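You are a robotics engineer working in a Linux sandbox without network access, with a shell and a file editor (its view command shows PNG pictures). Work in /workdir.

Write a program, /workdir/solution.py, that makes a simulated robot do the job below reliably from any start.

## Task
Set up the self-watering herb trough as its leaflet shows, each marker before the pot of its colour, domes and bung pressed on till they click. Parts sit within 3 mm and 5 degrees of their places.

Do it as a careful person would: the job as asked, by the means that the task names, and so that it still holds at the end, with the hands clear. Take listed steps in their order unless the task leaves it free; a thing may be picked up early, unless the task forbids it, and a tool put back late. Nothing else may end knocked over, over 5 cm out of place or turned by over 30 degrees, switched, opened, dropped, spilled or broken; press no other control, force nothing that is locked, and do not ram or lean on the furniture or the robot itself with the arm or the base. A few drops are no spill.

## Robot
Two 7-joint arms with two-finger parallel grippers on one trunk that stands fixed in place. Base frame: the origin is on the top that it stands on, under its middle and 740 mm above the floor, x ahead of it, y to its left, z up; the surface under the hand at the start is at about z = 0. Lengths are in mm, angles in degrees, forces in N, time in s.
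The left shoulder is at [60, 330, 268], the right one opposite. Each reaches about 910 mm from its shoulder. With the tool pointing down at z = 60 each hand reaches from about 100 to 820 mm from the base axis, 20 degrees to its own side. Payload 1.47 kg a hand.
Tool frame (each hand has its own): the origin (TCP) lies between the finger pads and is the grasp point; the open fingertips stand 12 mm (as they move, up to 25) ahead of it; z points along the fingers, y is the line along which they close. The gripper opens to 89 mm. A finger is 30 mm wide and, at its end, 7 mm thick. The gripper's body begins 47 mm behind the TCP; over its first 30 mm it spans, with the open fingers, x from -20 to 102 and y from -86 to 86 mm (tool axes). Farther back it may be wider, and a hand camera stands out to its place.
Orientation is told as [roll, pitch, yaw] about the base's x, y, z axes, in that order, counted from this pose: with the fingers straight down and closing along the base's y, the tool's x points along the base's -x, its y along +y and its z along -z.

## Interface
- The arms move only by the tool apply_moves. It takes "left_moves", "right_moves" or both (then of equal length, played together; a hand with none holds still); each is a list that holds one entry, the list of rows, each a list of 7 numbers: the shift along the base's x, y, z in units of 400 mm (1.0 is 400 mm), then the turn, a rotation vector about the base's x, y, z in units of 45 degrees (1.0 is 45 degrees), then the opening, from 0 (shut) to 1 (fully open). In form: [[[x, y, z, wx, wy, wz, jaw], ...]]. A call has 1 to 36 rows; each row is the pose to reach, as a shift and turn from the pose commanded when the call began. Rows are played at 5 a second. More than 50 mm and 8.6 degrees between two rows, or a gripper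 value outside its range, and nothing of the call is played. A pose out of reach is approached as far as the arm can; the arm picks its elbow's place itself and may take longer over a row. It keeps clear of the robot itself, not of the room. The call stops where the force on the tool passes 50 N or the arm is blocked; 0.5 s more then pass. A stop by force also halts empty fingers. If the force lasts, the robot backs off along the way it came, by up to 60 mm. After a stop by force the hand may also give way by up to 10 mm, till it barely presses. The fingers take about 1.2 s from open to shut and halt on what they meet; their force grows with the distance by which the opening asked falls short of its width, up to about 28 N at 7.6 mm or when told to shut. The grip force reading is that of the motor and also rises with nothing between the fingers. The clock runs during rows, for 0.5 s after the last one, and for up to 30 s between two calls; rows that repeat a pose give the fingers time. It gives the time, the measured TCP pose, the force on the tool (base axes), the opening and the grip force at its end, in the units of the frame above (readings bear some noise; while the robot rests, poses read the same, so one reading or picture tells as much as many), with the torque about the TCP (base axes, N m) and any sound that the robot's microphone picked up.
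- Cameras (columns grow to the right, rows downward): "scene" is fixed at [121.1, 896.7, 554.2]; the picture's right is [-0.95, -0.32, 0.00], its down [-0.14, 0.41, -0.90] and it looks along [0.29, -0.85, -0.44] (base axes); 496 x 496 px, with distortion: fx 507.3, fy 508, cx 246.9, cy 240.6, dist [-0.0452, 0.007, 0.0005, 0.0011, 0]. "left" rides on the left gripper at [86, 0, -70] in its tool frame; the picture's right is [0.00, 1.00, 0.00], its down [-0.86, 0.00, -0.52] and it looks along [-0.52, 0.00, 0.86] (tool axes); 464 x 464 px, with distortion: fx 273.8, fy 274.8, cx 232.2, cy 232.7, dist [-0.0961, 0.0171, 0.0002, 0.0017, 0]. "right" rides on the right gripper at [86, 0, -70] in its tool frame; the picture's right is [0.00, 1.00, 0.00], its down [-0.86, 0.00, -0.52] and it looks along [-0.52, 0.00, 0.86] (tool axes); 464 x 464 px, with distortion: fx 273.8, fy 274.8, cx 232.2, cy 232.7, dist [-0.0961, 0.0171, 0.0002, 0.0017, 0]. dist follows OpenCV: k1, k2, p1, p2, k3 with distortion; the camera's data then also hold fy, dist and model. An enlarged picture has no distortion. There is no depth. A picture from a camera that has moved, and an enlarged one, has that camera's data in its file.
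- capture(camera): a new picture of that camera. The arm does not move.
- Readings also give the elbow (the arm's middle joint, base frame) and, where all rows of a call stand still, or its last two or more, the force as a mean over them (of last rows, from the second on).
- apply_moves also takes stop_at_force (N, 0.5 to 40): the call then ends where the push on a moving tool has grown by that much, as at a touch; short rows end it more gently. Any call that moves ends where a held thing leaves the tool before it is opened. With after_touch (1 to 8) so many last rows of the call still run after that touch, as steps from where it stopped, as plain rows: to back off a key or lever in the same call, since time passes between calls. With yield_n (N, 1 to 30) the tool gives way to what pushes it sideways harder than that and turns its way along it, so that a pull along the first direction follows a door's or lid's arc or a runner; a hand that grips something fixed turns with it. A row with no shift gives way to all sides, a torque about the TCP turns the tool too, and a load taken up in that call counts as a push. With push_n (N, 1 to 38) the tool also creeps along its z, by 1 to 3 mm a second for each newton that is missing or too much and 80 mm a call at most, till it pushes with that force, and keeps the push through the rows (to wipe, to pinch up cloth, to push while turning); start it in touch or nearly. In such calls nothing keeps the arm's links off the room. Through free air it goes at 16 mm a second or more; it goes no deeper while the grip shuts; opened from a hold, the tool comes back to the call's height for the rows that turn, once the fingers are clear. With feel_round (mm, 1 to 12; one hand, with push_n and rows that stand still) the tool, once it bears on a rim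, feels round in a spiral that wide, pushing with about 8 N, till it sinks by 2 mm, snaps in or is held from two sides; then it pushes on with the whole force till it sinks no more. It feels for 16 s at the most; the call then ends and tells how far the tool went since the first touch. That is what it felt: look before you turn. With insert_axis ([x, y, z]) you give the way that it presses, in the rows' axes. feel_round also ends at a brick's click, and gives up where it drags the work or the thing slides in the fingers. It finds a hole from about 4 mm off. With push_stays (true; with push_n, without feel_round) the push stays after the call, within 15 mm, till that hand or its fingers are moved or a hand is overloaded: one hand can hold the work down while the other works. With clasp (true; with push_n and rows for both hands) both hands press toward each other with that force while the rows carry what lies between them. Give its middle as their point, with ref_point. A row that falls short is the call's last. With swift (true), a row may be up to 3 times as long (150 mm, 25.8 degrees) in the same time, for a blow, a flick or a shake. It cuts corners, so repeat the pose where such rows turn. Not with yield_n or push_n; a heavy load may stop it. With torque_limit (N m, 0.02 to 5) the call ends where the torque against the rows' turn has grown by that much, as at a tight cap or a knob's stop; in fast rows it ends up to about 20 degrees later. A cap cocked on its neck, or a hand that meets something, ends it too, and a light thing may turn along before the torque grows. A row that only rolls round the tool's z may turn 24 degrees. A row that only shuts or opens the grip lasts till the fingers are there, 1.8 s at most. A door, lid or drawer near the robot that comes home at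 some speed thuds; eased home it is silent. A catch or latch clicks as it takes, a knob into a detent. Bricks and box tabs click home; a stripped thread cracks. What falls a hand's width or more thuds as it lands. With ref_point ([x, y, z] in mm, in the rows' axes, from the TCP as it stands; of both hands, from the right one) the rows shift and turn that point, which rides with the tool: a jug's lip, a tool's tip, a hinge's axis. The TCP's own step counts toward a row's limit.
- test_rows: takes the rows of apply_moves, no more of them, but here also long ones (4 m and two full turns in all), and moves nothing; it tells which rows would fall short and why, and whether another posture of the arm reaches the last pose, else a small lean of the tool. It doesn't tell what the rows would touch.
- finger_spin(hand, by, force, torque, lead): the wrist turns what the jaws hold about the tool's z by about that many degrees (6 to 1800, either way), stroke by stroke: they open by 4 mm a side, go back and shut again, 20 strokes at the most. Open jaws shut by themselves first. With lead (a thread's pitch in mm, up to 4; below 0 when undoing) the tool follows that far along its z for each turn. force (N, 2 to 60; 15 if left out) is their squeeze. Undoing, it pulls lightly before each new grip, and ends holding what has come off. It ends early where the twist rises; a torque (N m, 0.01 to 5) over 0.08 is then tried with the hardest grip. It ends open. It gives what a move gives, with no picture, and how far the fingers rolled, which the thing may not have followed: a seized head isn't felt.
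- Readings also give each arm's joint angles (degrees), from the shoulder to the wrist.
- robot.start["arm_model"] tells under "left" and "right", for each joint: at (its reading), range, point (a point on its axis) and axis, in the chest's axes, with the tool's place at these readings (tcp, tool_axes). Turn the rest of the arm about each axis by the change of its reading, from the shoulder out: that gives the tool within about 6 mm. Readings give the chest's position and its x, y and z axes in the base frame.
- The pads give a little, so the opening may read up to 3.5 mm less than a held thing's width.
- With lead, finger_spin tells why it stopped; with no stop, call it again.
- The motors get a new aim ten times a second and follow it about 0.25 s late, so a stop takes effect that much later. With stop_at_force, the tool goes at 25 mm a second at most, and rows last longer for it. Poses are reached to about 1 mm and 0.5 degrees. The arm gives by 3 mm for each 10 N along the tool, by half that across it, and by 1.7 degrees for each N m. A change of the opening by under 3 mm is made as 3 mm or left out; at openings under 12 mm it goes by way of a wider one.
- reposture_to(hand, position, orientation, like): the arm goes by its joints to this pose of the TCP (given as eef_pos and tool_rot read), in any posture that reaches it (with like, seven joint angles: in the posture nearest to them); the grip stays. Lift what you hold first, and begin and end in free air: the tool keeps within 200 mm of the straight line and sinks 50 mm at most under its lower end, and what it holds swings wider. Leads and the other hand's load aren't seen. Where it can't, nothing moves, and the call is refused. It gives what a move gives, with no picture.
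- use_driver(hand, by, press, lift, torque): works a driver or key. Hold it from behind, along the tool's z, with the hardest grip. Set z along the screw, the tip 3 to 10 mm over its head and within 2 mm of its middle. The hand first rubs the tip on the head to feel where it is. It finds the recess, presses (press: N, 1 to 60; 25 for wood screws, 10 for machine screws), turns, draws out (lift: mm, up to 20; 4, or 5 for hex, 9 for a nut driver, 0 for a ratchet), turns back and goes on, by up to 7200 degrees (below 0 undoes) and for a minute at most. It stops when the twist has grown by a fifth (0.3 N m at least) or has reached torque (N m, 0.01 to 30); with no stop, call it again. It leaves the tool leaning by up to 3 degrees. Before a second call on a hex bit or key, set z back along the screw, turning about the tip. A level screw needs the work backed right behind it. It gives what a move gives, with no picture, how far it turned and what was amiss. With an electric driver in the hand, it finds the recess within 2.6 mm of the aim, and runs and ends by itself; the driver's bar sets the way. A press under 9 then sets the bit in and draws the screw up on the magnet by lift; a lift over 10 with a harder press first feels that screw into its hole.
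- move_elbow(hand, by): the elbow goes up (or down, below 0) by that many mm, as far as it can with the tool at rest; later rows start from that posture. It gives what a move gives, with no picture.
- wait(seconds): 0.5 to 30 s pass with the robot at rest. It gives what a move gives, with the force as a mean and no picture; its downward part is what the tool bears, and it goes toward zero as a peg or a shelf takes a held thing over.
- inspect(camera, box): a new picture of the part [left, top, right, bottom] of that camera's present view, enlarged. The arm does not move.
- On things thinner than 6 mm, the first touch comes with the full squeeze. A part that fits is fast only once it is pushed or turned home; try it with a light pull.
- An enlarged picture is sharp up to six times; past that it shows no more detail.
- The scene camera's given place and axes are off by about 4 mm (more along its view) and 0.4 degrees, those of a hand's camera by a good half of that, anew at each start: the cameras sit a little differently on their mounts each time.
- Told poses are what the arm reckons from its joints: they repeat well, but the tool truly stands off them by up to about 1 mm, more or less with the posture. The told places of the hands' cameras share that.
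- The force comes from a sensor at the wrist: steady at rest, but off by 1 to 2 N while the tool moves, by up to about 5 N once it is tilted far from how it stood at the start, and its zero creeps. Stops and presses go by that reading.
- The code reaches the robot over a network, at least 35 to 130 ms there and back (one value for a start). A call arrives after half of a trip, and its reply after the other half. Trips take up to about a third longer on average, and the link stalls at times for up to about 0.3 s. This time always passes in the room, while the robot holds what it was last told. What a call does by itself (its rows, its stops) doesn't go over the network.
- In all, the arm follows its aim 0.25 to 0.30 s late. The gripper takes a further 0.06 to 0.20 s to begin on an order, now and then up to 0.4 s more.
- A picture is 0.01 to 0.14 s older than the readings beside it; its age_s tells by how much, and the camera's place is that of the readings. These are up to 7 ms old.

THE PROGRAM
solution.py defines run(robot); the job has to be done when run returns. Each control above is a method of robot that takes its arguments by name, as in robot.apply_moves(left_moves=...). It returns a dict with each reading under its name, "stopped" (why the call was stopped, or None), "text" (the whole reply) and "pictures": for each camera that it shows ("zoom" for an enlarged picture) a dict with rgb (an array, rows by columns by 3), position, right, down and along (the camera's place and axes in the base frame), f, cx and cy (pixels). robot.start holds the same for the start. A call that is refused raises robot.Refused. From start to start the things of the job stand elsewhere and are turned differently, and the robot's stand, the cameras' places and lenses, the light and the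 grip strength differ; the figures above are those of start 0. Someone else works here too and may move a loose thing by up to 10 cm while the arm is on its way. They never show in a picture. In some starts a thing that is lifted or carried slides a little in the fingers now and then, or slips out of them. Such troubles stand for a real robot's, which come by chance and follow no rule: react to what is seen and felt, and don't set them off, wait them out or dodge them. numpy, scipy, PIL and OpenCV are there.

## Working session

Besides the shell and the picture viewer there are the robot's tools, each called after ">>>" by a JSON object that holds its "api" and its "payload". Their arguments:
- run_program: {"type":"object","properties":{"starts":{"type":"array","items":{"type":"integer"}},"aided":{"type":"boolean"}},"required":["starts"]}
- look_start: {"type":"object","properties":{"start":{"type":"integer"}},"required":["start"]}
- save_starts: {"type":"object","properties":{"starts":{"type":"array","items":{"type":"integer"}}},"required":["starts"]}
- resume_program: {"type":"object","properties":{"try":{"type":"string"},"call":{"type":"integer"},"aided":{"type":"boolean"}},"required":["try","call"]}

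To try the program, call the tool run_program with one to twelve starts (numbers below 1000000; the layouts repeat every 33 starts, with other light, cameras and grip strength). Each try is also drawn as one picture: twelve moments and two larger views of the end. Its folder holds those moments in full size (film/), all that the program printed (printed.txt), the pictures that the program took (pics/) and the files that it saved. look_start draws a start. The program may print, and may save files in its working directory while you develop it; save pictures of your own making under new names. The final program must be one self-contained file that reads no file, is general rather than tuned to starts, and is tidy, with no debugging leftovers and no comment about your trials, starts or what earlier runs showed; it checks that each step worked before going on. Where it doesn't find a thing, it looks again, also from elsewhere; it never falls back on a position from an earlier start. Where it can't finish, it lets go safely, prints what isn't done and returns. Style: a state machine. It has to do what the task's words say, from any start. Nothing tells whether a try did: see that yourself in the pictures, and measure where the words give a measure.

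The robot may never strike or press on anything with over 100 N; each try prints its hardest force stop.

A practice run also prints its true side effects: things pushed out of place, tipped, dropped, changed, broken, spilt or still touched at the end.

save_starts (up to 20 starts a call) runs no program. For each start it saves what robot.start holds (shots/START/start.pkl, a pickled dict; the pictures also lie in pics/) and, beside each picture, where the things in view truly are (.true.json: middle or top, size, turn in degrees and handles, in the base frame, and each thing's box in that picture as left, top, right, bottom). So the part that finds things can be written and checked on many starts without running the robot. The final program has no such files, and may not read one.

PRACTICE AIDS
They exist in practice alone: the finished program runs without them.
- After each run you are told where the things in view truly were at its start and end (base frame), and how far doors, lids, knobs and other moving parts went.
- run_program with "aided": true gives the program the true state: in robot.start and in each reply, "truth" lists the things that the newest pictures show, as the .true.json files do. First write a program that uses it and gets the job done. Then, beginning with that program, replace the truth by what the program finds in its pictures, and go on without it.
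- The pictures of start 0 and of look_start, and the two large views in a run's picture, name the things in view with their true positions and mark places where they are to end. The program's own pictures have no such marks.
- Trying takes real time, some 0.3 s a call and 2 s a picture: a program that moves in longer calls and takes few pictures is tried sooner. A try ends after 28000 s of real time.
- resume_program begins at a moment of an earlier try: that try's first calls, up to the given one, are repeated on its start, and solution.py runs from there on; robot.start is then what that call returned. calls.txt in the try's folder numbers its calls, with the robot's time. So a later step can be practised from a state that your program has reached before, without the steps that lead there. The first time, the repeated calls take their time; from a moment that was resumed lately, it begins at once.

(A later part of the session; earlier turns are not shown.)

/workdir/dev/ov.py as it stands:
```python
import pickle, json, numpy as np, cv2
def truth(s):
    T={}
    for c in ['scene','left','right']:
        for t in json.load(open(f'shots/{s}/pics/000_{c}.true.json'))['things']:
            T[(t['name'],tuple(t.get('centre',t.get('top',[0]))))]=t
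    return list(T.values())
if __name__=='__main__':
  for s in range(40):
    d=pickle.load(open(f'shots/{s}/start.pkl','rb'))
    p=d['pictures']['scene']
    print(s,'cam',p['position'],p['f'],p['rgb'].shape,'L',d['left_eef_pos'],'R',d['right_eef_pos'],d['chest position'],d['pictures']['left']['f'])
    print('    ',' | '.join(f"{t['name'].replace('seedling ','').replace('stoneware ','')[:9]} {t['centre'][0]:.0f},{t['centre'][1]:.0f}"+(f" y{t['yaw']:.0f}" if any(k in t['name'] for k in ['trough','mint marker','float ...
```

```bash
cd /workdir && sed -n 280,560p src/80_job.py; cat dev/hooks.py dev/build.sh dev/rs.sh dev/at.sh dev/sec.sh
```

```text
        return sits

    def take_stock(self, views):
        """Finds the trough, the leaflet and all loose parts; tells whether all were there."""
        chart, found, complete = Chart(views, self.feet()), [], True
        wanted = [(TROUGH, ""), (LEAFLET, "")] + [
            (step.kind, step.herb) for step in self.steps
            if not step.part and not (step is self.step and self.held is not None)]
        inside = [p for p in self.loose if p not in self.ghosts
                  and self.trough and overlap(p, self.trough)]
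        for p in inside:
            wanted.remove((p.kind, p.herb))
        for kind, herb in sorted(dict.fromkeys(wanted), key=lambda w: SEARCH_ORDER.index(w[0])):
            ghosts = [p.pose for p in self.ghosts if p.kind is kind]
            parts = chart.find(kind, herb, wanted.count((kind, herb)), found, ghosts)
            found += parts
            complete &= len(parts) == wanted.count((kind, herb))
        self.loose = inside + [p for p in found if p.kind not in (TROUGH, LEAFLET)]
        self.fixtures += [prism for p in found for prism in fixed_prisms(p)]
        for p in found:
            if p.kind is TROUGH:
                front = yaw_of(self.trough.pose) if self.trough else -90
                p.pose = standing(*p.pose[:3, 3], front + wrap(yaw_of(p.pose) - front, 180))
                self.trough = p
                self.level_trough()
        note("stock", found, complete)
        return complete

    # states: finding and choosing

    def begin(self):
        for arm in sorted(self.arms, key=lambda arm: -arm.side * arm.tool[1, 3]):
            if not arm.reposture(arm.lookout(*PARK)):
                self.park(arm)
            arm.grip(JAW)
            if not arm.calibrate():
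                self.travel(arm, arm.lookout(300, 60, 300))
                arm.calibrate()
                self.park(arm)
        return self.survey

    def survey(self):
        self.surveys += 1
        views = []
        for lookouts in LOOKOUTS:
            for arm in sorted(self.arms, key=lambda arm: arm is not self.arm):
                if arm is not self.arm or self.held is None:
                    arm.grip(0)
                for lookout in lookouts:
                    self.bring(arm, arm.lookout(*lookout))
                    views.append(arm.look().behind(self.screens(arm)))
                    note("survey", arm, views[-1])
            if self.take_stock(views):
                break
        if self.trough is None or self.surveys > SURVEYS:
            return self.finish
        return self.choose if self.held is None else self.carry

    def choose(self):
        todo = [step for step in self.steps if not step.part]
        if not todo:
            return self.review
        if todo[0].tries >= TRIES:
            return self.finish
        self.step = todo[0]
        self.step.tries += 1
        plans = self.plans(self.step)
        if not plans:
            return self.survey
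        for plan in plans[:12]:
            if plan.cost < 100 and self.feasible(plan):
                self.plan, self.arm, self.part = plan, plan.arm, plan.part
                return self.locate
        self.ghosts.append(plans[0].part)
        return self.survey

    def locate(self):
        arm, part = self.arm, self.part
        if part.kind is DECK and not self.sight_trough():
            return self.survey
        arm.jaw = JAW if part.kind is DECK else self.plan.width + 16
        T = raised(part.pose @ self.plan.grasp, 170 if part.kind is DECK else 65)
        if self.plan.edge_on:
            T = min((moved(T, T[:3, 1] * side) for side in (-60, 60)),
                    key=lambda T: arm.strain(T) + self.room(arm).crowding(apply(T, hand_points(20)), 20, 1))
        if not self.bring(arm, T):
            self.step.failed += (self.plan.way,)
            return self.choose
        if self.sight(part):
            return self.take
        self.ghosts.append(part)
        return self.survey

    # states: moving a part

    def take(self):
        arm, part, kind = self.arm, self.part, self.part.kind
        arm.jaw = self.plan.width + 16
        if tilt_of(part.pose) < (10 if self.plan.edge_on else 2.5):
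            pivot = ROCKER if self.plan.edge_on else kind.hold
            part.pose = standing(*apply(part.pose, pivot), yaw_of(part.pose)) @ inv(pose(pivot))
        T = part.pose @ self.plan.grasp
        if (arm.move(raised(T, kind.size[3] - kind.hold[2] + 6))
                or self.gone(arm.look(around(kind, part.pose, 4)), part)
                or arm.move(T, stop_at_force=8)):
            return self.back_off
        arm.grip(self.plan.width - 9)
        if not self.holding():
            return self.back_off
        self.held = inv(arm.tool) @ part.pose
        self.held[1, 3] -= apply(self.held, kind.hold)[1]
        self.gripped, self.aims, self.clicks = self.held, 0, self.link.clicks
        self.loose.remove(part)
        return self.lift

    def lift(self):
        T = self.arm.asked
        if self.arm.move(raised(T, 25), 8, settle=0) or self.arm.move(raised(T, 70)):
            return self.check_grip
        return self.carry if self.sight_held(self.look_at_held()) else self.check_grip

    def carry(self):
        kind, target = self.part.kind, self.target()
        tallest = max([RIM] + [p.pose[2, 3] + p.kind.size[3] for p in self.seated()])
        rise = max(kind.travel + 55, tallest + 10 - target[2, 3])
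        arrived = self.bring(self.arm, raised(target @ inv(self.held), rise))
        return self.aim if arrived and self.holding() else self.check_grip

    def aim(self):
        seat, lower = self.plan.seat, self.beneath(self.step)
        view = self.look_at_seat(seat, around(self.part.kind, self.target(), 0)[::2])
        if self.deck is None:
            if self.gone(view, self.trough):
                return self.put_back
        elif not (self.sight_seat(view, seat, 6) or self.sight_seat(view, seat, 20)):
            return self.survey
        if lower and self.gone(view, lower.part):
            return self.put_back
        if not self.sight_held(self.look_at_held()):
            return self.check_grip
        if self.arm.move(raised(self.target() @ inv(self.held), self.part.kind.travel + 8)):
            return self.check_grip
        return self.insert

    def insert(self):
        kind = self.part.kind
        view = self.look_at_seat(self.plan.seat, around(kind, self.arm.tool @ self.held, 4))
        if not self.sight_held(view):
            return self.check_grip
        if kind in IN_BLOCKS:
            self.sight_seat(view, self.plan.seat, 1)
        if self.lower(self.target(), kind.travel, kind.travel - 3.5 if self.plan.edge_on else kind.proud):
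            return self.release
        return self.put_back if kind is DECK and self.holding() else self.check_grip

    def release(self):
        self.let_go()
        if self.part.kind is DECK:
            self.sight_trough()
        return self.verify

    def verify(self):
        sits = self.examine(self.part, self.plan.seat)
        if sits is None:
            return self.survey
        if not sits:
            self.loose.append(self.part)
            return self.choose
        return self.press if self.part.kind.clicks and self.link.clicks == self.clicks else self.done

    def press(self):
        part = self.part
        self.arm, T = plan_press(self.rooms(part), apply(part.pose, (0, 0, part.kind.size[3])), self.arm)
        arm = self.arm
        self.loose.append(part)
        arm.grip(0)
        self.bring(arm, raised(T, 15))
        self.loose.remove(part)
        arm.move(raised(T, -5), 3, stop_at_force=4)
        for force in (15, 24, 32, 38, 38):
            if self.link.clicks == self.clicks:
                arm.play([arm.asked] * 6, push_n=force)
        arm.asked = arm.tool
        arm.move(raised(arm.asked, 75), 25)
        self.step.tries += 1
        if self.link.clicks > self.clicks:
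            return self.done
        return self.verify if self.step.tries < TRIES else self.finish

    def done(self):
        self.step.part = self.part
        if self.part.kind is DECK:
            self.place_deck(self.part.pose)
        return self.choose

    # states: when something goes amiss

    def check_grip(self):
        self.arm.play([self.arm.asked])
        self.aims += 1
        if not self.holding():
            return self.back_off
        return self.carry if self.aims < AIMS else self.put_back

    def back_off(self):
        """The hand is empty."""
        self.held = None
        self.arm.grip(self.plan.width + 16)
        self.arm.move(raised(self.arm.asked, 70))
        return self.survey

    def set_down(self):
        """Returns the held part to where it was taken from."""
        self.bring(self.arm, raised(self.part.pose @ inv(self.held), 70))
        for _ in range(3):
            if not self.holding() or self.lower(self.part.pose, 18, 10):
                break
        else:
            self.arm.move(raised(self.arm.asked, -40), 4, stop_at_force=8)
        self.let_go()
        self.loose.append(self.part)

    def put_back(self):
        self.set_down()
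        self.step.failed += (self.plan.way,)
        lower = self.beneath(self.step)
        return self.survey if lower and self.reopen(lower) else self.choose

    def reopen(self, step):
        """Takes a finished step up again, and those beneath it, if its part no longer sits well."""
        part, sits = step.part, self.visit(step)
        if sits:
            return False
        step.part = None
        if sits is not None:
            self.loose.append(part)
        elif self.beneath(step):
            self.reopen(self.beneath(step))
        return True

    # states: the end

    def review(self):
        self.reviews += 1
        shown = [step for step in self.steps if step.kind in (FLOAT, BUNG, MARKER, DOME)]
        amiss = [step for step in sorted(shown, key=lambda s: s.seat[0, 3]) if self.reopen(step)]
        if not amiss or self.reviews >= REVIEWS:
            return self.finish
        return self.choose

    def finish(self):
        if self.held is not None:
            self.set_down()
        for arm in sorted(self.arms, key=lambda arm: arm is not self.arm):
            self.park(arm)
        left = [str(step) for step in self.steps if not step.part]
        print("Not done: " + ", ".join(left) if left else "The herb trough is set up.")
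        return None


def run(robot):
    job = Job(robot)
    state = job.begin
    while state:
        try:
            state = state()
        except robot.Refused as refusal:
            print(f"The robot refused a call: {refusal}")
            state = None if state == job.finish else job.finish


# ======== dev hooks
import pickle, time, traceback
np.set_printoptions(precision=1,suppress=True,linewidth=220)
LOG=[]; MOVES=[]; OV=[]; TRUTH=[None]; JOB=[None]; TXT=[]; SUM=[]
def say(*a): TXT.append(' '.join(map(str,a)))
def _draw(v,items):
    im=np.ascontiguousarray(v.rgb[:,:,::-1]).copy()
    for sh,T,c in items:
        for u in v.trace(sh,T)[1]: cv2.circle(im,tuple(int(x) for x in u*8),5,c,-1,cv2.LINE_AA,3)
    return im
def _d(a,b): return f"{a[:3,3]-b[:3,3]} {turn_between(b,a)}"
KINDS_=[TROUGH,DECK,WICK,FLOAT,BUNG,POT,MARKER,DOME,LEAFLET]
NAMES={'stoneware trough':TROUGH,'trough deck':DECK,'wick stick':WICK,'level float':FLOAT,'filler bung':BUNG,'seedling dome':DOME,'herb trough leaflet':LEAFLET}
def _kind(n): return NAMES.get(n) or (POT if n.endswith('seedling pot') else MARKER if n.endswith('marker') else None)
def _true(kind,T):
    c=apply(T,(0,0,kind.size[3]/2)); tt=[t for t in TRUTH[0] or [] if _kind(t['name']) is kind]
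    if not tt: return None,''
    t=min(tt,key=lambda t:norm(c-t['centre'])); return t,f" TRUE err {c-t['centre']} tilt {tilt_of(T):.1f}/{t['tilt']}"
SEEN=set(); LEAN={}
def note(tag,*a):
    if tag in('sight','held','slid'):
        kind,views,T,guess,score,share=a; v=views[0]; t,e=_true(kind,T); j=JOB[0]
        if tag!='slid':
            im=_draw(v,[(kind.shape,T,(255,0,255))]); cv2.putText(im,f"{len(OV)} {tag} {kind.name} {score:.2f} {share:.2f}",(3,14),0,.5,(0,255,255),1)
            cv2.imwrite(f'ov_{len(OV):03d}.jpg',im); OV.append(0)
            LOG.append(dict(tag=tag,kind=kind.name,n=len(OV)-1,T=T,guess=guess,truth=t,tool=j.arm.tool,width=j.plan.width,views=[(v.picture,v.camera,[(next((k.name for k in KINDS_ if k.shape is s),None) or s.boxes,t) for s,t in v.screens])]))
        say(f"   {tag} {kind.name} #{len(OV)-1} at {T[:3,3]} d {_d(T,guess)} sc {score:.2f} sh {share:.2f}{e}")
        if tag=='held' and norm(apply(T,kind.hold)-apply(guess,kind.hold))>2.5: SUM.append(f"slide{norm(apply(T,kind.hold)-apply(guess,kind.hold)):.0f}/{norm(turn_between(T,guess)):.0f}")
    elif tag=='survey': LOG.append(dict(tag=tag,hand=a[0].name,pic=a[1].picture,camera=a[1].camera,tool=a[0].tool,truth=TRUTH[0]))
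    elif tag=='candidate': pass
    elif tag=='there':
        say(f"   there {a[0].name} {a[1]:.2f}")
        if a[1]<0.42: SUM.append(f"there-{a[0].name}{a[1]:.2f}")
    elif tag=='off':
        off,tilt,kind,T=a; t,e=_true(kind,T); say(f"   off {kind.name} {off} tilt {tilt:.1f}{e}")
        if kind is MARKER and (tilt>2 or (t and t['tilt']>2)): SUM.append(f"lean{tilt:.0f}/{t and t['tilt']}")
    elif tag=='stock': say('   stock',a[1],*[f"{p.herb}{p.kind.name}({p.pose[0,3]:.0f},{p.pose[1,3]:.0f},{yaw_of(p.pose):.0f})" for p in a[0]]); a[1] or SUM.append('incomplete')
    else: say('  ',tag,*[_d(x,np.eye(4)) if getattr(x,'shape',0)==(4,4) else x for x in a])
_play=Arm.play
def play(self,poses,settle=2,**o):
    poses=list(poses); s=self.tool; r=_play(self,poses,settle,**o); l=self.link.last
    MOVES.append((self.name,s,poses[-1],self.tool,o,r,self.read('ft_force'),self.read('moment'),self.read('joint angles')))
    extra=[x for x in l['text'].split('\n') if not x.startswith(('left_','right_','chest','clock','head pan','truth')) and 'joints allow' not in x and x.strip()]
    if 'feel_round' in o: SUM.append('feel')
    if r and not o and not (r=='fell short' and len(MOVES)>1 and 'push_n' in MOVES[-2][4]): SUM.append('['+r[:60]+']')
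    if VERBOSE or r or extra or o: say(f"     {self.name[0]} {l['clock']} n{len(poses)} {o or ''} err {_d(self.tool,poses[-1])} F {self.read('ft_force')} op {self.read('opening')} {self.read('gripper_force')}",*[x[:230] for x in extra])
    return r
Arm.play=play
class Spy:
    def __init__(self,r): self.r=r
    def __getattr__(self,k):
        f=getattr(self.r,k)
        if k not in('capture','inspect','test_rows'): return f
        def g(**a):
            x=f(**a)
            if k=='test_rows': say('   test',x['text'][:300])
            else:
                TRUTH[0]=x.get('truth')
                for t in TRUTH[0] or []:
                    if t['name'].endswith('marker') and 66<t['centre'][2]<73 and LEAN.get(t['name'])!=t['tilt']: LEAN[t['name']]=t['tilt']; say('   MARKER',t['name'],t['centre'],t['tilt'],x.get('clock'))
                    key=(t['name'],*np.round(np.array(t['centre'])/20))
                    if t.get('tilt',0)>35 and key not in SEEN: SEEN.add(key); say('   LYING',t['name'],t['centre'],t['tilt']); SUM.append(f"LYING({t['name']},{t['centre']},{t['tilt']})")
            return x
        return g
NORMAL={'begin':'survey','survey':'choose','choose':'locate review','locate':'take','take':'lift','lift':'carry','carry':'aim','aim':'insert','insert':'release','release':'verify','verify':'done press','press':'done','done':'choose','review':'finish','finish':'None','straighten':'release'}
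def run(robot):
    job=JOB[0]=Job(Spy(robot)); state=job.begin; t0=time.time()
    try:
        while state:
            name=state.__name__; state=state(); nxt=state.__name__ if state else 'None'
            if nxt=='locate':
                G=job.plan.grasp; say(f"== {job.step} t={job.link.last['clock']} {job.arm.name} cost {job.plan.cost:.2f} w {job.plan.width} lean {np.degrees(np.arcsin(-G[2,0])):.0f} polar {job.arm.polar(job.part.pose@G).round()} {job.arm.polar(job.target()@G).round()} q {job.arm.read('joint angles').round()}")
                SUM.append('|'+(job.step.herb[:1]+job.step.kind.name[:2])+(f"(c{job.plan.cost:.0f})" if job.plan.cost>4 else ''))
            elif nxt not in NORMAL.get(name,''): say(f'  >>> {name} -> {nxt} t={job.link.last["clock"]}'); SUM.append(f'{name}>{nxt}')
    except Exception: say(traceback.format_exc()); print(traceback.format_exc()[-900:])
    pickle.dump(LOG,open('log.pkl','wb')); pickle.dump(MOVES,open('moves.pkl','wb')); open('log.txt','w').write('\n'.join(TXT)+'\n')
    print(' '.join(SUM),'leans',list(LEAN.values()),'real',round(time.time()-t0))
#!/bin/bash
# usage: build.sh AIDED VERBOSE [extra.py]
cd /workdir; cat src/[0-9]*.py > solution.py
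echo -e "\nAIDED=$1; VERBOSE=$2; TAILPAD=0" >> solution.py; cat dev/hooks.py $3 >> solution.py; python -m py_compile solution.py
#!/bin/bash
# usage: rs.sh DONE STOP [extra code]
cd /workdir; (echo "SURVEYS=5; DONE=$1; STOP=$2"; cat dev/resume.py; echo "$3") > /tmp/x3.py; dev/build.sh 1 0 /tmp/x3.py
#!/bin/bash
# usage: at.sh run regex -> call number at which that step began
t=$(grep "^==" /workdir/runs/$1/log.txt | grep -m1 "$2" | sed -E 's/.* t=([0-9.]+).*/\1/'); awk -v t=$t '$2<=t+0.01{n=$1} END{print n}' /workdir/runs/$1/calls.txt
#!/bin/bash
# usage: sec.sh run regex [maxlines]  - prints the log sections whose header matches
awk -v p="$2" '/^==/{on=($0~p)} on' /workdir/runs/$1/log.txt | grep -v '^   slid' | sed -E 's/ +/ /g; s/\[ /[/g; s/the force on the tool changed by as much as was asked.*/touch/' | cut -c1-${4:-230} | head -${3:-60}
```

```bash
cd /workdir && cat dev/resume.py dev/data.py dev/dv.py dev/ovs.py dev/findtest.py; ls runs; tail -60 runs/025_start117/log.txt | cut -c1-220
```

```text
_init=Job.__init__
def init(self,robot):
    r=robot.r; st=dict(r.start); base=pickle.load(open('/workdir/shots/0/start.pkl','rb'))
    st={**base,**st,**r.wait(seconds=0.5)}; st['pictures']={n:r.capture(camera=n)['pictures'][n] for n in('left','right')}
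    robot.start=st
    _init(self,robot)
    for s in self.steps[:DONE]: s.part=Part(s.kind,standing(0,0,-500),s.herb)
    if 'STOP' in globals(): self.steps=self.steps[:STOP]
Job.__init__=init
import sys; sys.path.insert(0,'/workdir/dev')
from dv import *
import os
from ov import truth as shot_truth
NAMES={'stoneware trough':TROUGH,'trough deck':DECK,'wick stick':WICK,'level float':FLOAT,'filler bung':BUNG,'seedling dome':DOME}
def kind_of(n): return NAMES.get(n) or (POT if n.endswith('seedling pot') else MARKER if n.endswith('marker') else None)
def tpose(t): return standing(*t['centre'][:2],t['foot_top_z'][0],t['yaw'])
def fing(op): return Blocky([np.zeros((0,6))],finger_boxes(op)+[((-20,-86,-100),(58,86,-47))])
def survey_data(d):
    L=[l for l in pickle.load(open(d+'/log.pkl','rb')) if l['tag']=='survey' and 'camera' in l][:10]
    s=int(d.split('start')[1]); tr={}
    for t in [t for l in L for t in l['truth'] or []]+shot_truth(s%33): tr.setdefault((t['name'],tuple(t['centre'][:2])),t)
    return [View(l['pic'],l['camera'],[(fing(0),l['tool'])]) for l in L],list(tr.values())
def shot_data(s):
    class R: start=pickle.load(open(f'/workdir/shots/{s}/start.pkl','rb'))
    l=Link(R); A=[Arm(l,n) for n in('left','right')]
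    return [View(R.start['pictures'][a.name],a.tool@MOUNT,[(fing(JAW),a.tool)]) for a in A],shot_truth(s)
"""dev helpers on top of the sources"""
import sys,pickle,glob,json
sys.path.insert(0,'/workdir/dev')
for f in sorted(glob.glob('/workdir/src/[0-9]*.py')): exec(compile(open(f).read(),f,'exec'))
from mont import mont
from scipy.optimize import least_squares
np.set_printoptions(precision=2,suppress=True,linewidth=200)
_a=np.radians(31.12); NOM=pose((85.6,0,-69.8),np.array([[0,1,0],[-np.cos(_a),0,-np.sin(_a)],[-np.sin(_a),0,np.cos(_a)]]).T)
def told(p):
    u,s,vt=np.linalg.svd(np.array([p['right'],p['down'],p['along']]).T); return pose(p['position'],u@vt)
def draw(v,items,s=2,crop=None):
    im=cv2.resize(np.ascontiguousarray(v.rgb[:,:,::-1]),None,fx=s,fy=s,interpolation=cv2.INTER_CUBIC)
    for sh,T in items:
        for u in v.trace(sh,T)[1]: cv2.circle(im,tuple(int(x) for x in ((u+.5)*s-.5)*8),7,(255,0,255),-1,cv2.LINE_AA,3)
    return im
def fitdims(make,par,obs,reaches=(1.5,1,.7,.5,.4),free=None,loose=(9,9,9,5,5,5),pdof=range(6)):
    """obs: list of [views,T]; jointly fits dims and the poses"""
    free=free or list(par); par=dict(par); pdof=list(pdof)
    for reach in reaches:
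        sh=make(par); A=[];B=[]
        for oi,(views,T) in enumerate(obs):
            for v in views:
                eye=apply(inv(T),v.eye); e0=sh.outline(eye)
                pts,uv,n=v.trace(sh,T)
                if len(pts)<10: continue
                loc=apply(inv(T),pts); sc=np.median(v.scale(pts))
                off,ok=nearest_edges(v,uv,n,max(1.2,reach*sc))
                pull=np.stack([((v.project(pts+.1*a)-uv)*n).sum(1)*10 for a in np.eye(3)],1)
                J=np.zeros((len(pts),len(free)+6*len(obs)))
                from scipy.spatial import cKDTree
                for k,name in enumerate(free):
                    p2=dict(par);p2[name]+=.002; e2=make(p2).outline(eye)[:,:3]
                    d,i=cKDTree(e2).query(loc); D=(e2[i]-loc)/.002; D[d>.01]=0
                    J[:,k]=((D@T[:3,:3].T)*pull).sum(1)
                J[:,len(free)+6*oi:len(free)+6*oi+6]=np.c_[pull,np.cross(pts-T[:3,3],pull)*np.pi/180]*np.isin(np.arange(6),pdof)
                A.append(J[ok]/sc);B.append(off[ok]/sc)
        A=np.vstack(A);B=np.concatenate(B);x=np.zeros(A.shape[1])
        for _ in range(8):
            w=1/(1+((B-A@x)/(.25*reach))**2); x=np.linalg.solve((A.T*w)@A+.05*np.eye(len(x)),(A.T*w)@B)
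        for k,name in enumerate(free): par[name]+=x[k]
        for oi,o in enumerate(obs): d=x[len(free)+6*oi:][:6]; o[1]=moved(o[1],d[:3],d[3:])
    print({k:round(float(v),2) for k,v in par.items()},'med',np.median(np.abs(B-A@x)).round(3))
    return par
KN={k.name:k for k in (TROUGH,DECK,WICK,FLOAT,BUNG,POT,MARKER,DOME)}
def views_of(l): return [View(p,c,[(KN[s].shape if isinstance(s,str) else Blocky([np.zeros((0,6))],[(a-.3,b+.3) for a,b in s]),t) for s,t in sc]) for p,c,sc in l['views']]
def load(run): return pickle.load(open(glob.glob(f'/workdir/runs/{run}*/log.pkl')[0],'rb'))
import sys,cv2,numpy as np
r=sys.argv[1]; ims=[cv2.resize(cv2.imread(f'/workdir/runs/{r}/ov_{int(n):03d}.jpg'),(400,400)) for n in sys.argv[2:]]
c=4 if len(ims)>6 else 3 if len(ims)>4 else len(ims)
ims+=[ims[0]*0]*(-len(ims)%c)
cv2.imwrite('/tmp/a.png',np.vstack([np.hstack(ims[i:i+c]) for i in range(0,len(ims),c)]))
import sys,time; sys.path.insert(0,'/workdir/dev')
import dv
from data import *
C=[]
dv.note=lambda tag,kind,herb,T,c,e: C.append((kind,herb,T,c,e))
ORDER=[(TROUGH,'',1),(DECK,'',1),(LEAFLET,'',1)]+[(POT,h,1) for h in HERBS]+[(DOME,'',3),(FLOAT,'',1),(BUNG,'',1)]+[(MARKER,h,1) for h in HERBS]+[(WICK,'',3)]
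ST={}
for a in sys.argv[1:]:
    V,tr=survey_data(a) if '/' in a else shot_data(int(a))
    t0=time.time(); ch=Chart(V,np.array([(60,330),(60,-330),(0,0)])); taken=[]; out=[]
    for kind,herb,n in ORDER:
        C.clear(); f=ch.find(kind,herb,n,taken); taken+=f
        tt=[tpose(t) for t in tr if (kind_of(t['name']) is kind or kind is LEAFLET and 'leaflet' in t['name']) and herb in t['name']]
        st=ST.setdefault(kind.name+' '+herb,([],[],[]))
        for _,_,T,c,e in C:
            if not tt: continue
            d=min(gap(T,t) for t in tt)
            if d<8: st[0].append((c,e)); st[2].append(d)
            elif d>20 and len(tt)>=n: st[1].append((c*e,c,e,a[-7:],T[:2,3].round()))
        if kind is LEAFLET and not tt: out.append(f"leaflet? {[(p.pose[:2,3].round(),round(yaw_of(p.pose))) for p in f]} {np.array(sorted([c[3:] for c in C],key=lambda x:-x[0]*x[1])[:2]).ravel()}"); continue
        for t in tt:
            m=[p for p in f if gap(p.pose,t)<8 and (not kind.period or abs(wrap(yaw_of(p.pose)-yaw_of(t),kind.period))<8)]
            if not m: out.append(f"MISS {herb} {kind.name} {t[:2,3]} {yaw_of(t):.0f} got {[(p.pose[:2,3].round(),round(yaw_of(p.pose))) for p in f]}")
    print(a[-12:],round(time.time()-t0,1),len(taken),*out,flush=True)
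for k,(g,b,d) in ST.items():
    if g: print(f"{k:13s} true colour {np.min(g,0)[0]:.2f}/{np.median(g,0)[0]:.2f} edges {np.min(g,0)[1]:.2f}/{np.median(g,0)[1]:.2f} prod {np.prod(g,1).min():.2f} err {np.median(d):.1f}/{max(d):.1f} | false",*[f"{x[1]:.2f}x{x[2]:.2f}@{x[3]}{x[4]}" for x in sorted(b,key=lambda x:-x[0])[:2]])
002_start1
004_start0
005_start0
006_start0
007_start3
008_start0
008_start10
008_start17
008_start3
009_start8
010_start0
011_start0
012_start0
013_start0
014_start34
014_start35
014_start37
014_start38
014_start39
014_start40
015_start0
015_start34
015_start35
016_start101
016_start103
016_start104
016_start105
016_start106
016_start108
016_start110
016_start111
016_start112
016_start113
016_start114
016_start115
017_start115
018_start115
019_start115
020_start4
021_start105
021_start108
021_start114
022_start108
022_start114
022_start116
022_start117
022_start118
022_start119
022_start120
022_start121
022_start122
022_start123
022_start124
022_start125
023_start116
024_start116
025_start117
025_start126
025_start127
025_start128
025_start129
025_start130
026_start4
   off dome [ 0.8 -0.8  0.7] tilt 0.1 TRUE err [-0.3  0.7 -1.8] tilt 0.1/0
     l 738.4 n7 {'stop_at_force': 4} err [-0.2 -0.5  6.1] [-0.  -0.1  0. ] F [-0.6  0.6  0.4] op 0.0 23.0 stopped in row 7 (left hand): the force on the tool changed by as much as was asked; the commanded pose now lies o
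     l 740.6 n6 {'push_n': 15} err [ 2.  -1.3 -0.8] [-0.4  0.1  0.1] F [-3.2  2.3 15.1] op 0.0 22.1 heard: snap
   sight deck #106 at [256.2 217.8  39.7] d [ 5.  -2.6 -0.3] [-0.1  0.   2.6] sc 0.42 sh 0.54 TRUE err [ 9.2 -0.2 -0.3] tilt 0.1/0
   sight marker #107 at [216.1 323.7  48.4] d [-1.   3.5  0.9] [ 2.4 -1.9 -2.5] sc 0.13 sh 0.27 TRUE err [9.3 2.7 0.4] tilt 3.0/0
   sight deck #108 at [255.5 218.   41.9] d [-0.6  0.2  1.9] [ 0.1  0.1 -0.5] sc 0.06 sh 0.29 TRUE err [ 8.5 -0.1  1.9] tilt 0.1/0
   sight marker #109 at [211.7 316.   48.2] d [-5.4 -4.1  0.2] [-0.7  0.8  2.7] sc 0.19 sh 0.39 TRUE err [ 6.  -3.7  0.2] tilt 1.1/0
   sight deck #110 at [256.9 219.9  38.8] d [ 0.8  2.2 -1.2] [-0.  -0.2  0.4] sc 0.19 sh 0.38 TRUE err [ 9.9  1.9 -1.2] tilt 0.2/0
   sight dome #111 at [267.  316.3  94.4] d [-4.1 -3.3 -0.6] [0.3 0.2 0. ] sc 0.25 sh 0.34 TRUE err [ 7.1 -4.8 -2.1] tilt 0.3/0
   sight deck #112 at [254.8 217.6  41.9] d [-1.4 -0.1  1.9] [-0.1  0.2  1. ] sc 0.38 sh 0.45 TRUE err [ 7.8 -0.4  1.9] tilt 0.2/0
   sight dome #113 at [265.1 319.4  94.7] d [-6.  -0.2 -0.3] [ 0.3  0.1 -0. ] sc 0.23 sh 0.35 TRUE err [ 5.1 -1.7 -1.8] tilt 0.3/0
   sight deck #114 at [254.7 218.5  42.4] d [-1.4  0.8  2.4] [-0.  -0.1  1.1] sc 0.31 sh 0.49 TRUE err [7.7 0.5 2.4] tilt 0.1/0
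   sight pot #115 at [265.2 324.   48. ] d [-5.9  4.4  0. ] [ 0.2 -0.2  0. ] sc 0.32 sh 0.41 TRUE err [5.1 2.9 0. ] tilt 0.2/0
   sight deck #116 at [254.8 219.4  39.8] d [-1.3  1.6 -0.2] [-0.2 -0.1  1.4] sc 0.44 sh 0.62 TRUE err [ 7.8  1.4 -0.2] tilt 0.2/0
   sight pot #117 at [261.7 322.6  47.4] d [-5.6  1.   0. ] [-0.   0.1 -0. ] sc 0.46 sh 0.48 TRUE err [ 1.7  1.7 -0.6] tilt 0.2/0
   off pot [-1.1 -5.5  0. ] tilt 0.1 TRUE err [ 1.7  1.7 -0.6] tilt 0.2/0
   sight deck #118 at [254.1 217.8  40. ] d [-0.8 -1.4  0. ] [-0.  0. -2.] sc 0.06 sh 0.22 TRUE err [ 7.1 -0.2  0. ] tilt 0.0/0
   sight marker #119 at [202.5 241.6  46.4] d [-12.   -1.   -1.6] [-0.2  7.4 -0.1] sc 0.60 sh 0.72 TRUE err [-1.4 -0.3 -1.8] tilt 7.4/0
   off marker [ 0.7 -7.7 -1.9] tilt 9.1 TRUE err [10.4  0.6 -0.3] tilt 9.1/0
   sight deck #120 at [254.7 216.3  40. ] d [-0.2 -2.9  0. ] [-0.   0.3 -0.6] sc 0.30 sh 0.49 TRUE err [ 7.7 -1.7  0. ] tilt 0.3/0
   sight marker #121 at [208.4 243.6  46.9] d [-6.1  1.  -1.1] [ 1.5 -0.2  5.2] sc 0.48 sh 0.52 TRUE err [ 1.4  0.9 -1.1] tilt 1.5/0
   off marker [-0.2 -6.2 -1.1] tilt 7.3 TRUE err [ 5.4  0.7 -0. ] tilt 7.3/0
   sight deck #122 at [256.1 217.8  40.2] d [ 1.2 -1.4  0.2] [ 0.2 -0.1 -0.8] sc 0.37 sh 0.36 TRUE err [ 9.1 -0.2  0.2] tilt 0.2/0
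   sight dome #123 at [261.7 242.5  94.3] d [-6.8 -0.9 -0.7] [ 0.2 -0.3  0. ] sc 0.74 sh 0.81 TRUE err [ 0.5  0.4 -2.2] tilt 0.4/0
   off dome [ 1.  -7.1 -0.7] tilt 0.4 TRUE err [ 0.5  0.4 -2.2] tilt 0.4/0
   sight deck #124 at [255.1 219.9  40.8] d [0.2 0.6 0.8] [ 0.   0.1 -0.1] sc 0.38 sh 0.48 TRUE err [8.1 1.8 0.8] tilt 0.1/0
   sight dome #125 at [261.4 242.2  95.1] d [-7.5 -1.8 -0.7] [ 0.2 -0.2 -0. ] sc 0.75 sh 0.78 TRUE err [ 0.4  0.2 -1.4] tilt 0.2/0
   off dome [ 1.8 -7.6 -0.7] tilt 0.2 TRUE err [ 0.4  0.2 -1.4] tilt 0.2/0
   sight deck #126 at [253.2 219.   40.1] d [-1.8 -0.9  0.1] [0.  0.  1.7] sc -0.04 sh 0.31 TRUE err [6.2 1.  0.1] tilt 0.0/0
   sight marker #127 at [208.9 163.7  47.3] d [-6.9 -1.6 -0.7] [-0.2  0.6  5.1] sc 0.51 sh 0.52 TRUE err [ 1.1 -0.2 -0.7] tilt 0.6/0
   off marker [ 1.4 -6.6 -0.7] tilt 9.3 TRUE err [10.7 -0.1 -0.2] tilt 9.3/0
   sight deck #128 at [255.3 221.3  39.5] d [ 0.3  1.5 -0.5] [ 0.  -0.   0.4] sc 0.32 sh 0.39 TRUE err [ 8.3  3.3 -0.5] tilt 0.0/0
   sight marker #129 at [209.6 164.3  49.6] d [-6.2 -1.   1.6] [ 0.1  0.2 -2.9] sc 0.32 sh 0.49 TRUE err [1.6 0.2 1.6] tilt 0.2/0
   sight deck #130 at [256.3 222.8  39.5] d [ 1.3  2.9 -0.5] [ 0.1 -0.1  0.2] sc 0.23 sh 0.29 TRUE err [ 9.3  4.8 -0.5] tilt 0.1/0
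   sight dome #131 at [263.5 165.1  94.9] d [-6.3 -1.  -0.1] [ 0.4 -0.4 -0. ] sc 0.75 sh 0.78 TRUE err [ 0.3 -0.1 -1.6] tilt 0.6/0
   off dome [ 1.3 -6.6 -0.1] tilt 0.6 TRUE err [ 0.3 -0.1 -1.6] tilt 0.6/0
   sight deck #132 at [255.  217.6  41.1] d [-0.  -2.2  1.1] [ 0.1 -0.2  0. ] sc 0.36 sh 0.47 TRUE err [ 8.  -0.4  1.1] tilt 0.2/0
   sight dome #133 at [262.9 164.7  95.1] d [-6.7  0.9 -0.9] [0.1 0.  0. ] sc 0.75 sh 0.76 TRUE err [-0.2 -0.5 -1.4] tilt 0.3/0
   off dome [-0.9 -6.7 -0.9] tilt 0.1 TRUE err [-0.2 -0.5 -1.4] tilt 0.3/0
   sight deck #134 at [252.9 218.4  39.1] d [-2.3  0.7 -0.9] [ 0.1  0.2 -0. ] sc 0.42 sh 0.48 TRUE err [ 5.9  0.4 -0.9] tilt 0.2/0
   sight bung #135 at [227.5 102.2  38.9] d [-5.9  0.1 -0.2] [ 0.1  0.  -0. ] sc 0.82 sh 0.92 TRUE err [-0.5  0.2 -1.1] tilt 0.2/0
   off bung [-0.2 -5.9 -0.2] tilt 0.1 TRUE err [-0.5  0.2 -1.1] tilt 0.2/0
   sight deck #136 at [250.7 218.2  40.6] d [-2.  -0.3  0.6] [ 0. -0.  0.] sc 0.64 sh 0.71 TRUE err [3.7 0.1 0.6] tilt 0.0/0
   sight bung #137 at [227.6 101.8  40.1] d [-3.6 -0.1 -0.5] [ 0.1 -0.   0. ] sc 0.73 sh 0.88 TRUE err [-0.4 -0.2  0.1] tilt 0.1/0
   off bung [ 0.1 -3.6 -0.5] tilt 0.1 TRUE err [-0.4 -0.2  0.1] tilt 0.1/0
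   sight deck #138 at [246.7 218.2  38.8] d [-4.1  0.  -1.2] [-0.1  0.2 -0. ] sc 0.81 sh 0.93 TRUE err [-0.3  0.2 -1.2] tilt 0.3/0
   sight float #139 at [275.2 100.1   6.9] d [ 0.1 -0.4 -0. ] [-0.1 -0.3  0. ] sc 0.84 sh 0.97 TRUE err [ 0.2  0.2 -1.6] tilt 0.2/0
   off float [ 0.4 -0.2 -0. ] tilt 0.3 TRUE err [ 0.2  0.2 -1.6] tilt 0.2/0
  >>> review -> choose t=811.5
   test every row is in reach
== basil pot t=811.5 left cost 0.58 w 60 lean 10 polar [204.  -1.  47.] [202.  -2.  63.] q [ 64. -34. -16. 145.  -9.  68.  -6.]
   sight pot #140 at [259.5 321.1  48.3] d [-2.2 -1.4  0.9] [-0.  0. -0.] sc 0.64 sh 0.69 TRUE err [-0.4  0.3  0.3] tilt 0.3/0
   there pot 0.66
     l 824.1 n2 {'stop_at_force': 8} err [ 1.4  0.6 10.1] [ 0.1 -0.5  0.3] F [-0.6  0.4  0.5] op 76.3 0.0 stopped in row 3 (left hand): the force on the tool changed by as much as was asked; the commanded pose now lies o
  >>> take -> back_off t=824.1
  >>> back_off -> survey t=826.7
     l 830.4 n12  err [ -29.9 -231.6 -156.9] [-5.3  5.1  0.7] F [-0.5  0.3 -0.5] op 0.0 21.9 stopped in row 4 (left hand): the held thing left the tool; the commanded pose is now the measured one
   stock False trough(246,217,-89) leaflet(587,222,-91)
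   stock False trough(246,217,-89) leaflet(586,222,-91)
  >>> survey -> finish t=914.1
```

View /workdir/start0/pics/000_scene.png

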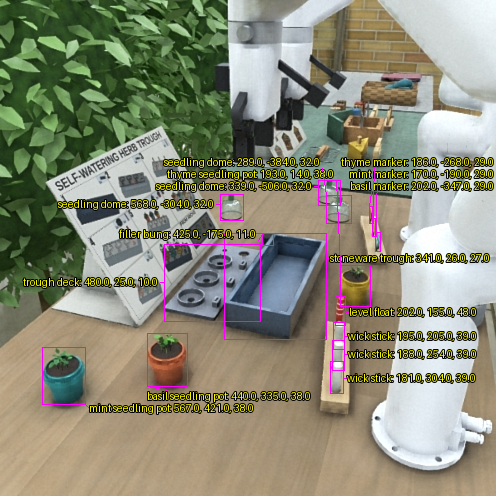

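```bash
cd /workdir && grep -E "^==|sight deck" runs/025_start117/log.txt | head -75 | sed -E 's/ +/ /g; s/\[ /[/g' | cut -c1-170
```

```text
== deck t=58.9 left cost 1.62 w 54 lean -0 polar [309. -2. 14.] [219. -24. -140.] q [-42. -14. -2. 103. -0. 91. 0.]
 sight deck #1 at [384.6 340.5 -0.8] d [0.3 -1. -0.8] [-0.2 0.1 0. ] sc 0.96 sh 0.99 TRUE err [-0.3 -1.5 -0.8] tilt 0.2/0
 sight deck #6 at [245.9 217. 39. ] d [0.8 0.2 -1. ] [0. 0.3 -0. ] sc 0.88 sh 0.86 TRUE err [-1. 0. -1.] tilt 0.3/0
== wick t=112.0 left cost 0.60 w 14 lean 10 polar [241. 45. 15.] [204. -3. 4.] q [24. -58. 8. 152. 6. 86. -137.]
 sight deck #9 at [242.5 216.9 39.9] d [-2.8 -0.1 -0.1] [0.1 -0. -2.5] sc 0.88 sh 0.90 TRUE err [-4.5 -0.1 -0.1] tilt 0.1/0
 sight deck #12 at [246.6 216.1 39.5] d [4.1 -0.8 -0.5] [-0.3 -0. 2.4] sc 0.81 sh 0.90 TRUE err [-0.4 -0.8 -0.5] tilt 0.3/0
 sight deck #13 at [246.6 216.2 39.8] d [-0.1 0.3 -0.2] [-0.3 0.1 0. ] sc 0.79 sh 0.88 TRUE err [-0.4 -0.7 -0.2] tilt 0.4/0
== wick t=147.3 left cost 0.50 w 14 lean -0 polar [273. 52. 8.] [219. -24. -5.] q [-32. -50. 33. 162. 24. 74. -20.]
 sight deck #17 at [246. 216.2 39. ] d [-0.5 0.2 -1. ] [-0. 0.1 -0.1] sc 0.86 sh 0.82 TRUE err [-1. -0.8 -1. ] tilt 0.1/0
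 sight deck #20 at [246.2 216.1 39.4] d [0.3 -0.1 -0.6] [-0.1 0.1 -0. ] sc 0.85 sh 0.93 TRUE err [-0.8 -0.9 -0.6] tilt 0.2/0
 sight deck #21 at [246.2 216.6 39.1] d [0.1 0.6 -0.9] [-0.1 0.2 0.2] sc 0.80 sh 0.86 TRUE err [-0.7 -1.4 -0.9] tilt 0.2/0
== wick t=175.6 left cost 0.41 w 14 lean -0 polar [313. 58. 2.] [262. -40. -4.] q [-5. -58. 29. 169. 27. 67. -28.]
 sight deck #25 at [246.2 216.3 39.4] d [0.1 -0.2 -0.6] [-0.1 0.1 -0.1] sc 0.86 sh 0.84 TRUE err [-0.8 -1.7 -0.6] tilt 0.1/0
 sight deck #28 at [245.8 217. 38.8] d [-0.3 0.8 -1.2] [-0. 0.2 -0.1] sc 0.83 sh 0.83 TRUE err [-1.1 -1. -1.2] tilt 0.2/0
 sight deck #29 at [246.7 216.3 39.3] d [1. -0.7 -0.7] [-0.2 -0. -0. ] sc 0.84 sh 0.92 TRUE err [-0.3 -1.7 -0.7] tilt 0.2/0
== float t=212.0 left cost 0.61 w 12 lean 10 polar [211. 34. -4.] [320. -47. 3.] q [-44. -14. -1. 103. -0. 91. 0.]
 sight deck #33 at [247. 216.5 40.3] d [0.3 0.4 0.3] [0.1 -0.1 -0.1] sc 0.92 sh 0.79 TRUE err [-0. -1.5 0.3] tilt 0.1/0
 sight deck #36 at [246. 217. 39.2] d [-1. 0.5 -0.8] [-0.1 0.2 0.2] sc 0.69 sh 0.74 TRUE err [-1. -1. -0.8] tilt 0.2/0
 sight deck #37 at [246.6 216.6 39.5] d [0.8 -0.4 -0.5] [-0. 0.1 -0.1] sc 0.87 sh 0.91 TRUE err [-0.3 -1.4 -0.5] tilt 0.1/0
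== bung t=250.7 right cost 1.91 w 32 lean -0 polar [308. 11. 4.] [462. 69. -68.] q [-43. -14. -2. 103. -0. 90. 0.]
== bung t=312.0 right cost 1.87 w 32 lean -0 polar [252. 13. 2.] [460. 69. -68.] q [-41. -14. -4. 103. -1. 91. 1.]
 sight deck #42 at [246.5 217.9 39.4] d [0.5 2.3 -0.6] [0.1 0.2 0.2] sc 0.94 sh 0.97 TRUE err [-0.5 -0.2 -0.6] tilt 0.2/0
 sight deck #45 at [246.5 218. 38.7] d [0.2 0. -1.3] [0.1 0. -0. ] sc 0.57 sh 0.66 TRUE err [-0.5 -0.1 -1.3] tilt 0.1/0
== basil pot t=361.9 left cost 0.73 w 60 lean 10 polar [505. 37. -7.] [203. -3. 4.] q [-111. -17. -3. 106. -1. 91. 1.]
 sight deck #49 at [245.3 217.4 39.8] d [-1.2 -0.7 -0.2] [0.1 -0.1 -1.3] sc 0.87 sh 0.91 TRUE err [-1.7 -0.6 -0.2] tilt 0.2/0
 sight deck #52 at [247.9 217.8 40.8] d [2.4 0.3 0.8] [0.4 -0.4 1.1] sc 0.46 sh 0.55 TRUE err [0.8 -0.3 0.8] tilt 0.6/0
== mint pot t=391.6 left cost 0.52 w 60 lean -0 polar [459. 59. 1.] [220. -24. -36.] q [-35. -54. 35. 161. 25. 78. -23.]
 sight deck #56 at [246.6 216.9 39.5] d [-1.5 -1.2 -0.5] [-0.1 0.2 0.1] sc 0.79 sh 0.88 TRUE err [-0.4 -1.1 -0.5] tilt 0.2/0
 sight deck #59 at [246.7 217.1 39.2] d [0.2 0.2 -0.8] [-0.1 0.2 -0.1] sc 0.66 sh 0.76 TRUE err [-0.3 -0.9 -0.8] tilt 0.2/0
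== thyme pot t=422.5 left cost 0.59 w 60 lean 10 polar [226. 92. -2.] [265. -40. -20.] q [-12. -61. 34. 166. 31. 73. -63.]
 sight deck #63 at [246.2 217. 39.2] d [-0.3 -0. -0.8] [-0.1 0.2 -0.1] sc 0.83 sh 0.86 TRUE err [-0.8 -1. -0.8] tilt 0.3/0
 sight deck #66 at [245.9 216.9 39. ] d [-0.1 -0. -1. ] [-0.1 0.3 0.1] sc 0.59 sh 0.69 TRUE err [-1. -1.1 -1. ] tilt 0.4/0
== basil marker t=467.6 left cost 4.87 w 2.8 lean 25 polar [537. -81. 157.] [147. -9. -81.] q [-44. -13. -1. 103. -0. 91. 0.]
== basil marker t=546.0 left cost 4.61 w 2.8 lean 25 polar [538. -81. 155.] [147. -9. -80.] q [-41. -14. -4. 103. -1. 91. 1.]
 sight deck #70 at [246. 218.5 38.9] d [0.1 2.1 -1.1] [0.1 0.1 0. ] sc 0.85 sh 0.98 TRUE err [-0.9 0.5 -1.1] tilt 0.2/0
 sight deck #71 at [246.3 218.5 38.8] d [0.3 -0.1 -1.2] [-0. 0.2 -0. ] sc 0.77 sh 0.96 TRUE err [-0.7 0.5 -1.2] tilt 0.2/0
 sight deck #72 at [246.1 218.2 39.1] d [-0.1 -0.3 -0.9] [-0. -0. 0.] sc 0.67 sh 0.84 TRUE err [-0.9 0.2 -0.9] tilt 0.0/0
== mint marker t=585.4 left cost 2.02 w 2.8 lean 10 polar [409. -73. -31.] [173. -32. -57.] q [26. -62. 13. 170. -10. 85. -57.]
 sight deck #75 at [246.1 217.9 38.8] d [-0. -0.3 -1.2] [-0.1 0.1 -0.1] sc 0.87 sh 0.96 TRUE err [-0.9 -0. -1.2] tilt 0.1/0
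 sight deck #76 at [246.5 218.3 38.9] d [0.4 0.4 -1.1] [0. 0. 0.] sc 0.78 sh 0.94 TRUE err [-0.5 0.3 -1.1] tilt 0.0/0
 sight deck #77 at [246.2 218. 38.9] d [-0.2 -0.3 -1.1] [-0.1 0. -0.1] sc 0.64 sh 0.82 TRUE err [-0.8 -0. -1.1] tilt 0.1/0
== thyme marker t=609.9 left cost 1.99 w 2.8 lean -0 polar [475. -78. -27.] [222. -49. -41.] q [32. -60. 10. 168. 0. 77. -53.]
 sight deck #80 at [246.3 217.4 38.8] d [0.1 -0.5 -1.2] [0. 0.2 0. ] sc 0.89 sh 0.97 TRUE err [-0.7 -0.6 -1.2] tilt 0.2/0
 sight deck #81 at [246.4 217.9 38.7] d [0.2 0.4 -1.3] [0.1 -0. 0. ] sc 0.76 sh 0.96 TRUE err [-0.6 -0.1 -1.3] tilt 0.1/0
 sight deck #82 at [246.3 217.8 38.6] d [-0.1 -0.1 -1.4] [-0.1 0.1 0. ] sc 0.66 sh 0.79 TRUE err [-0.7 -0.2 -1.4] tilt 0.2/0
== dome t=634.3 left cost 0.40 w 16 lean -0 polar [396. -33. 3.] [200. -3. 4.] q [37. -52. 11. 166. 10. 66. -50.]
 sight deck #86 at [245.2 218.7 37.8] d [-1. 1. -2.2] [-0.1 -0.2 -0.1] sc 0.66 sh 0.81 TRUE err [-1.9 0.7 -2.2] tilt 0.2/0
 sight deck #89 at [247.2 218.2 40.7] d [1.9 -0.4 0.7] [0.1 -0.3 0.1] sc 0.66 sh 0.67 TRUE err [0.2 0.2 0.7] tilt 0.3/0
== dome t=670.6 left cost 0.44 w 16 lean -0 polar [430. -48. 3.] [219. -24. -6.] q [0. -60. 2. 156. 2. 83. 1.]
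 sight deck #93 at [245.9 217.7 38. ] d [-1.5 -0.6 -2. ] [0.2 0.3 0. ] sc 0.59 sh 0.76 TRUE err [-1.1 -0.3 -2. ] tilt 0.4/0
 sight deck #96 at [245.8 217.5 39.1] d [0.1 -0.4 -0.9] [0.3 -0.1 -0.4] sc 0.56 sh 0.63 TRUE err [-1.2 -0.5 -0.9] tilt 0.3/0
== dome t=706.6 left cost 0.51 w 16 lean -0 polar [222. -97. 67.] [261. -40. -5.] q [16. -55. 6. 154. 5. 80. -12.]
 sight deck #100 at [246.7 218. 39.4] d [0.8 0.3 -0.6] [-0.2 0.2 0.4] sc 0.34 sh 0.66 TRUE err [-0.3 0. -0.6] tilt 0.2/0
 sight deck #101 at [251.2 220.2 41. ] d [5.3 2.5 1. ] [0.2 -0. -3.5] sc 0.36 sh 0.46 TRUE err [4.2 2.2 1. ] tilt 0.2/0
 sight deck #104 at [248.4 218.7 39.4] d [-2.8 -1.7 -0.6] [-0.5 0.1 1.1] sc 0.24 sh 0.33 TRUE err [1.4 0.8 -0.6] tilt 0.5/0
 sight deck #106 at [256.2 217.8 39.7] d [5. -2.6 -0.3] [-0.1 0. 2.6] sc 0.42 sh 0.54 TRUE err [9.2 -0.2 -0.3] tilt 0.1/0
 sight deck #108 at [255.5 218. 41.9] d [-0.6 0.2 1.9] [0.1 0.1 -0.5] sc 0.06 sh 0.29 TRUE err [8.5 -0.1 1.9] tilt 0.1/0
 sight deck #110 at [256.9 219.9 38.8] d [0.8 2.2 -1.2] [-0. -0.2 0.4] sc 0.19 sh 0.38 TRUE err [9.9 1.9 -1.2] tilt 0.2/0
 sight deck #112 at [254.8 217.6 41.9] d [-1.4 -0.1 1.9] [-0.1 0.2 1. ] sc 0.38 sh 0.45 TRUE err [7.8 -0.4 1.9] tilt 0.2/0
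 sight deck #114 at [254.7 218.5 42.4] d [-1.4 0.8 2.4] [-0. -0.1 1.1] sc 0.31 sh 0.49 TRUE err [7.7 0.5 2.4] tilt 0.1/0
 sight deck #116 at [254.8 219.4 39.8] d [-1.3 1.6 -0.2] [-0.2 -0.1 1.4] sc 0.44 sh 0.62 TRUE err [7.8 1.4 -0.2] tilt 0.2/0
 sight deck #118 at [254.1 217.8 40. ] d [-0.8 -1.4 0. ] [-0. 0. -2.] sc 0.06 sh 0.22 TRUE err [7.1 -0.2 0. ] tilt 0.0/0
 sight deck #120 at [254.7 216.3 40. ] d [-0.2 -2.9 0. ] [-0. 0.3 -0.6] sc 0.30 sh 0.49 TRUE err [7.7 -1.7 0. ] tilt 0.3/0
 sight deck #122 at [256.1 217.8 40.2] d [1.2 -1.4 0.2] [0.2 -0.1 -0.8] sc 0.37 sh 0.36 TRUE err [9.1 -0.2 0.2] tilt 0.2/0
 sight deck #124 at [255.1 219.9 40.8] d [0.2 0.6 0.8] [0. 0.1 -0.1] sc 0.38 sh 0.48 TRUE err [8.1 1.8 0.8] tilt 0.1/0
 sight deck #126 at [253.2 219. 40.1] d [-1.8 -0.9 0.1] [0. 0. 1.7] sc -0.04 sh 0.31 TRUE err [6.2 1. 0.1] tilt 0.0/0
 sight deck #128 at [255.3 221.3 39.5] d [0.3 1.5 -0.5] [0. -0. 0.4] sc 0.32 sh 0.39 TRUE err [8.3 3.3 -0.5] tilt 0.0/0
 sight deck #130 at [256.3 222.8 39.5] d [1.3 2.9 -0.5] [0.1 -0.1 0.2] sc 0.23 sh 0.29 TRUE err [9.3 4.8 -0.5] tilt 0.1/0
 sight deck #132 at [255. 217.6 41.1] d [-0. -2.2 1.1] [0.1 -0.2 0. ] sc 0.36 sh 0.47 TRUE err [8. -0.4 1.1] tilt 0.2/0
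 sight deck #134 at [252.9 218.4 39.1] d [-2.3 0.7 -0.9] [0.1 0.2 -0. ] sc 0.42 sh 0.48 TRUE err [5.9 0.4 -0.9] tilt 0.2/0
 sight deck #136 at [250.7 218.2 40.6] d [-2. -0.3 0.6] [0. -0. 0.] sc 0.64 sh 0.71 TRUE err [3.7 0.1 0.6] tilt 0.0/0
 sight deck #138 at [246.7 218.2 38.8] d [-4.1 0. -1.2] [-0.1 0.2 -0. ] sc 0.81 sh 0.93 TRUE err [-0.3 0.2 -1.2] tilt 0.3/0
== basil pot t=811.5 left cost 0.58 w 60 lean 10 polar [204. -1. 47.] [202. -2. 63.] q [64. -34. -16. 145. -9. 68. -6.]
```

```bash
cd /workdir && python dev/ovs.py 025_start117 100 101 102 103 104 105 106 107
```

```text
(no output)
```

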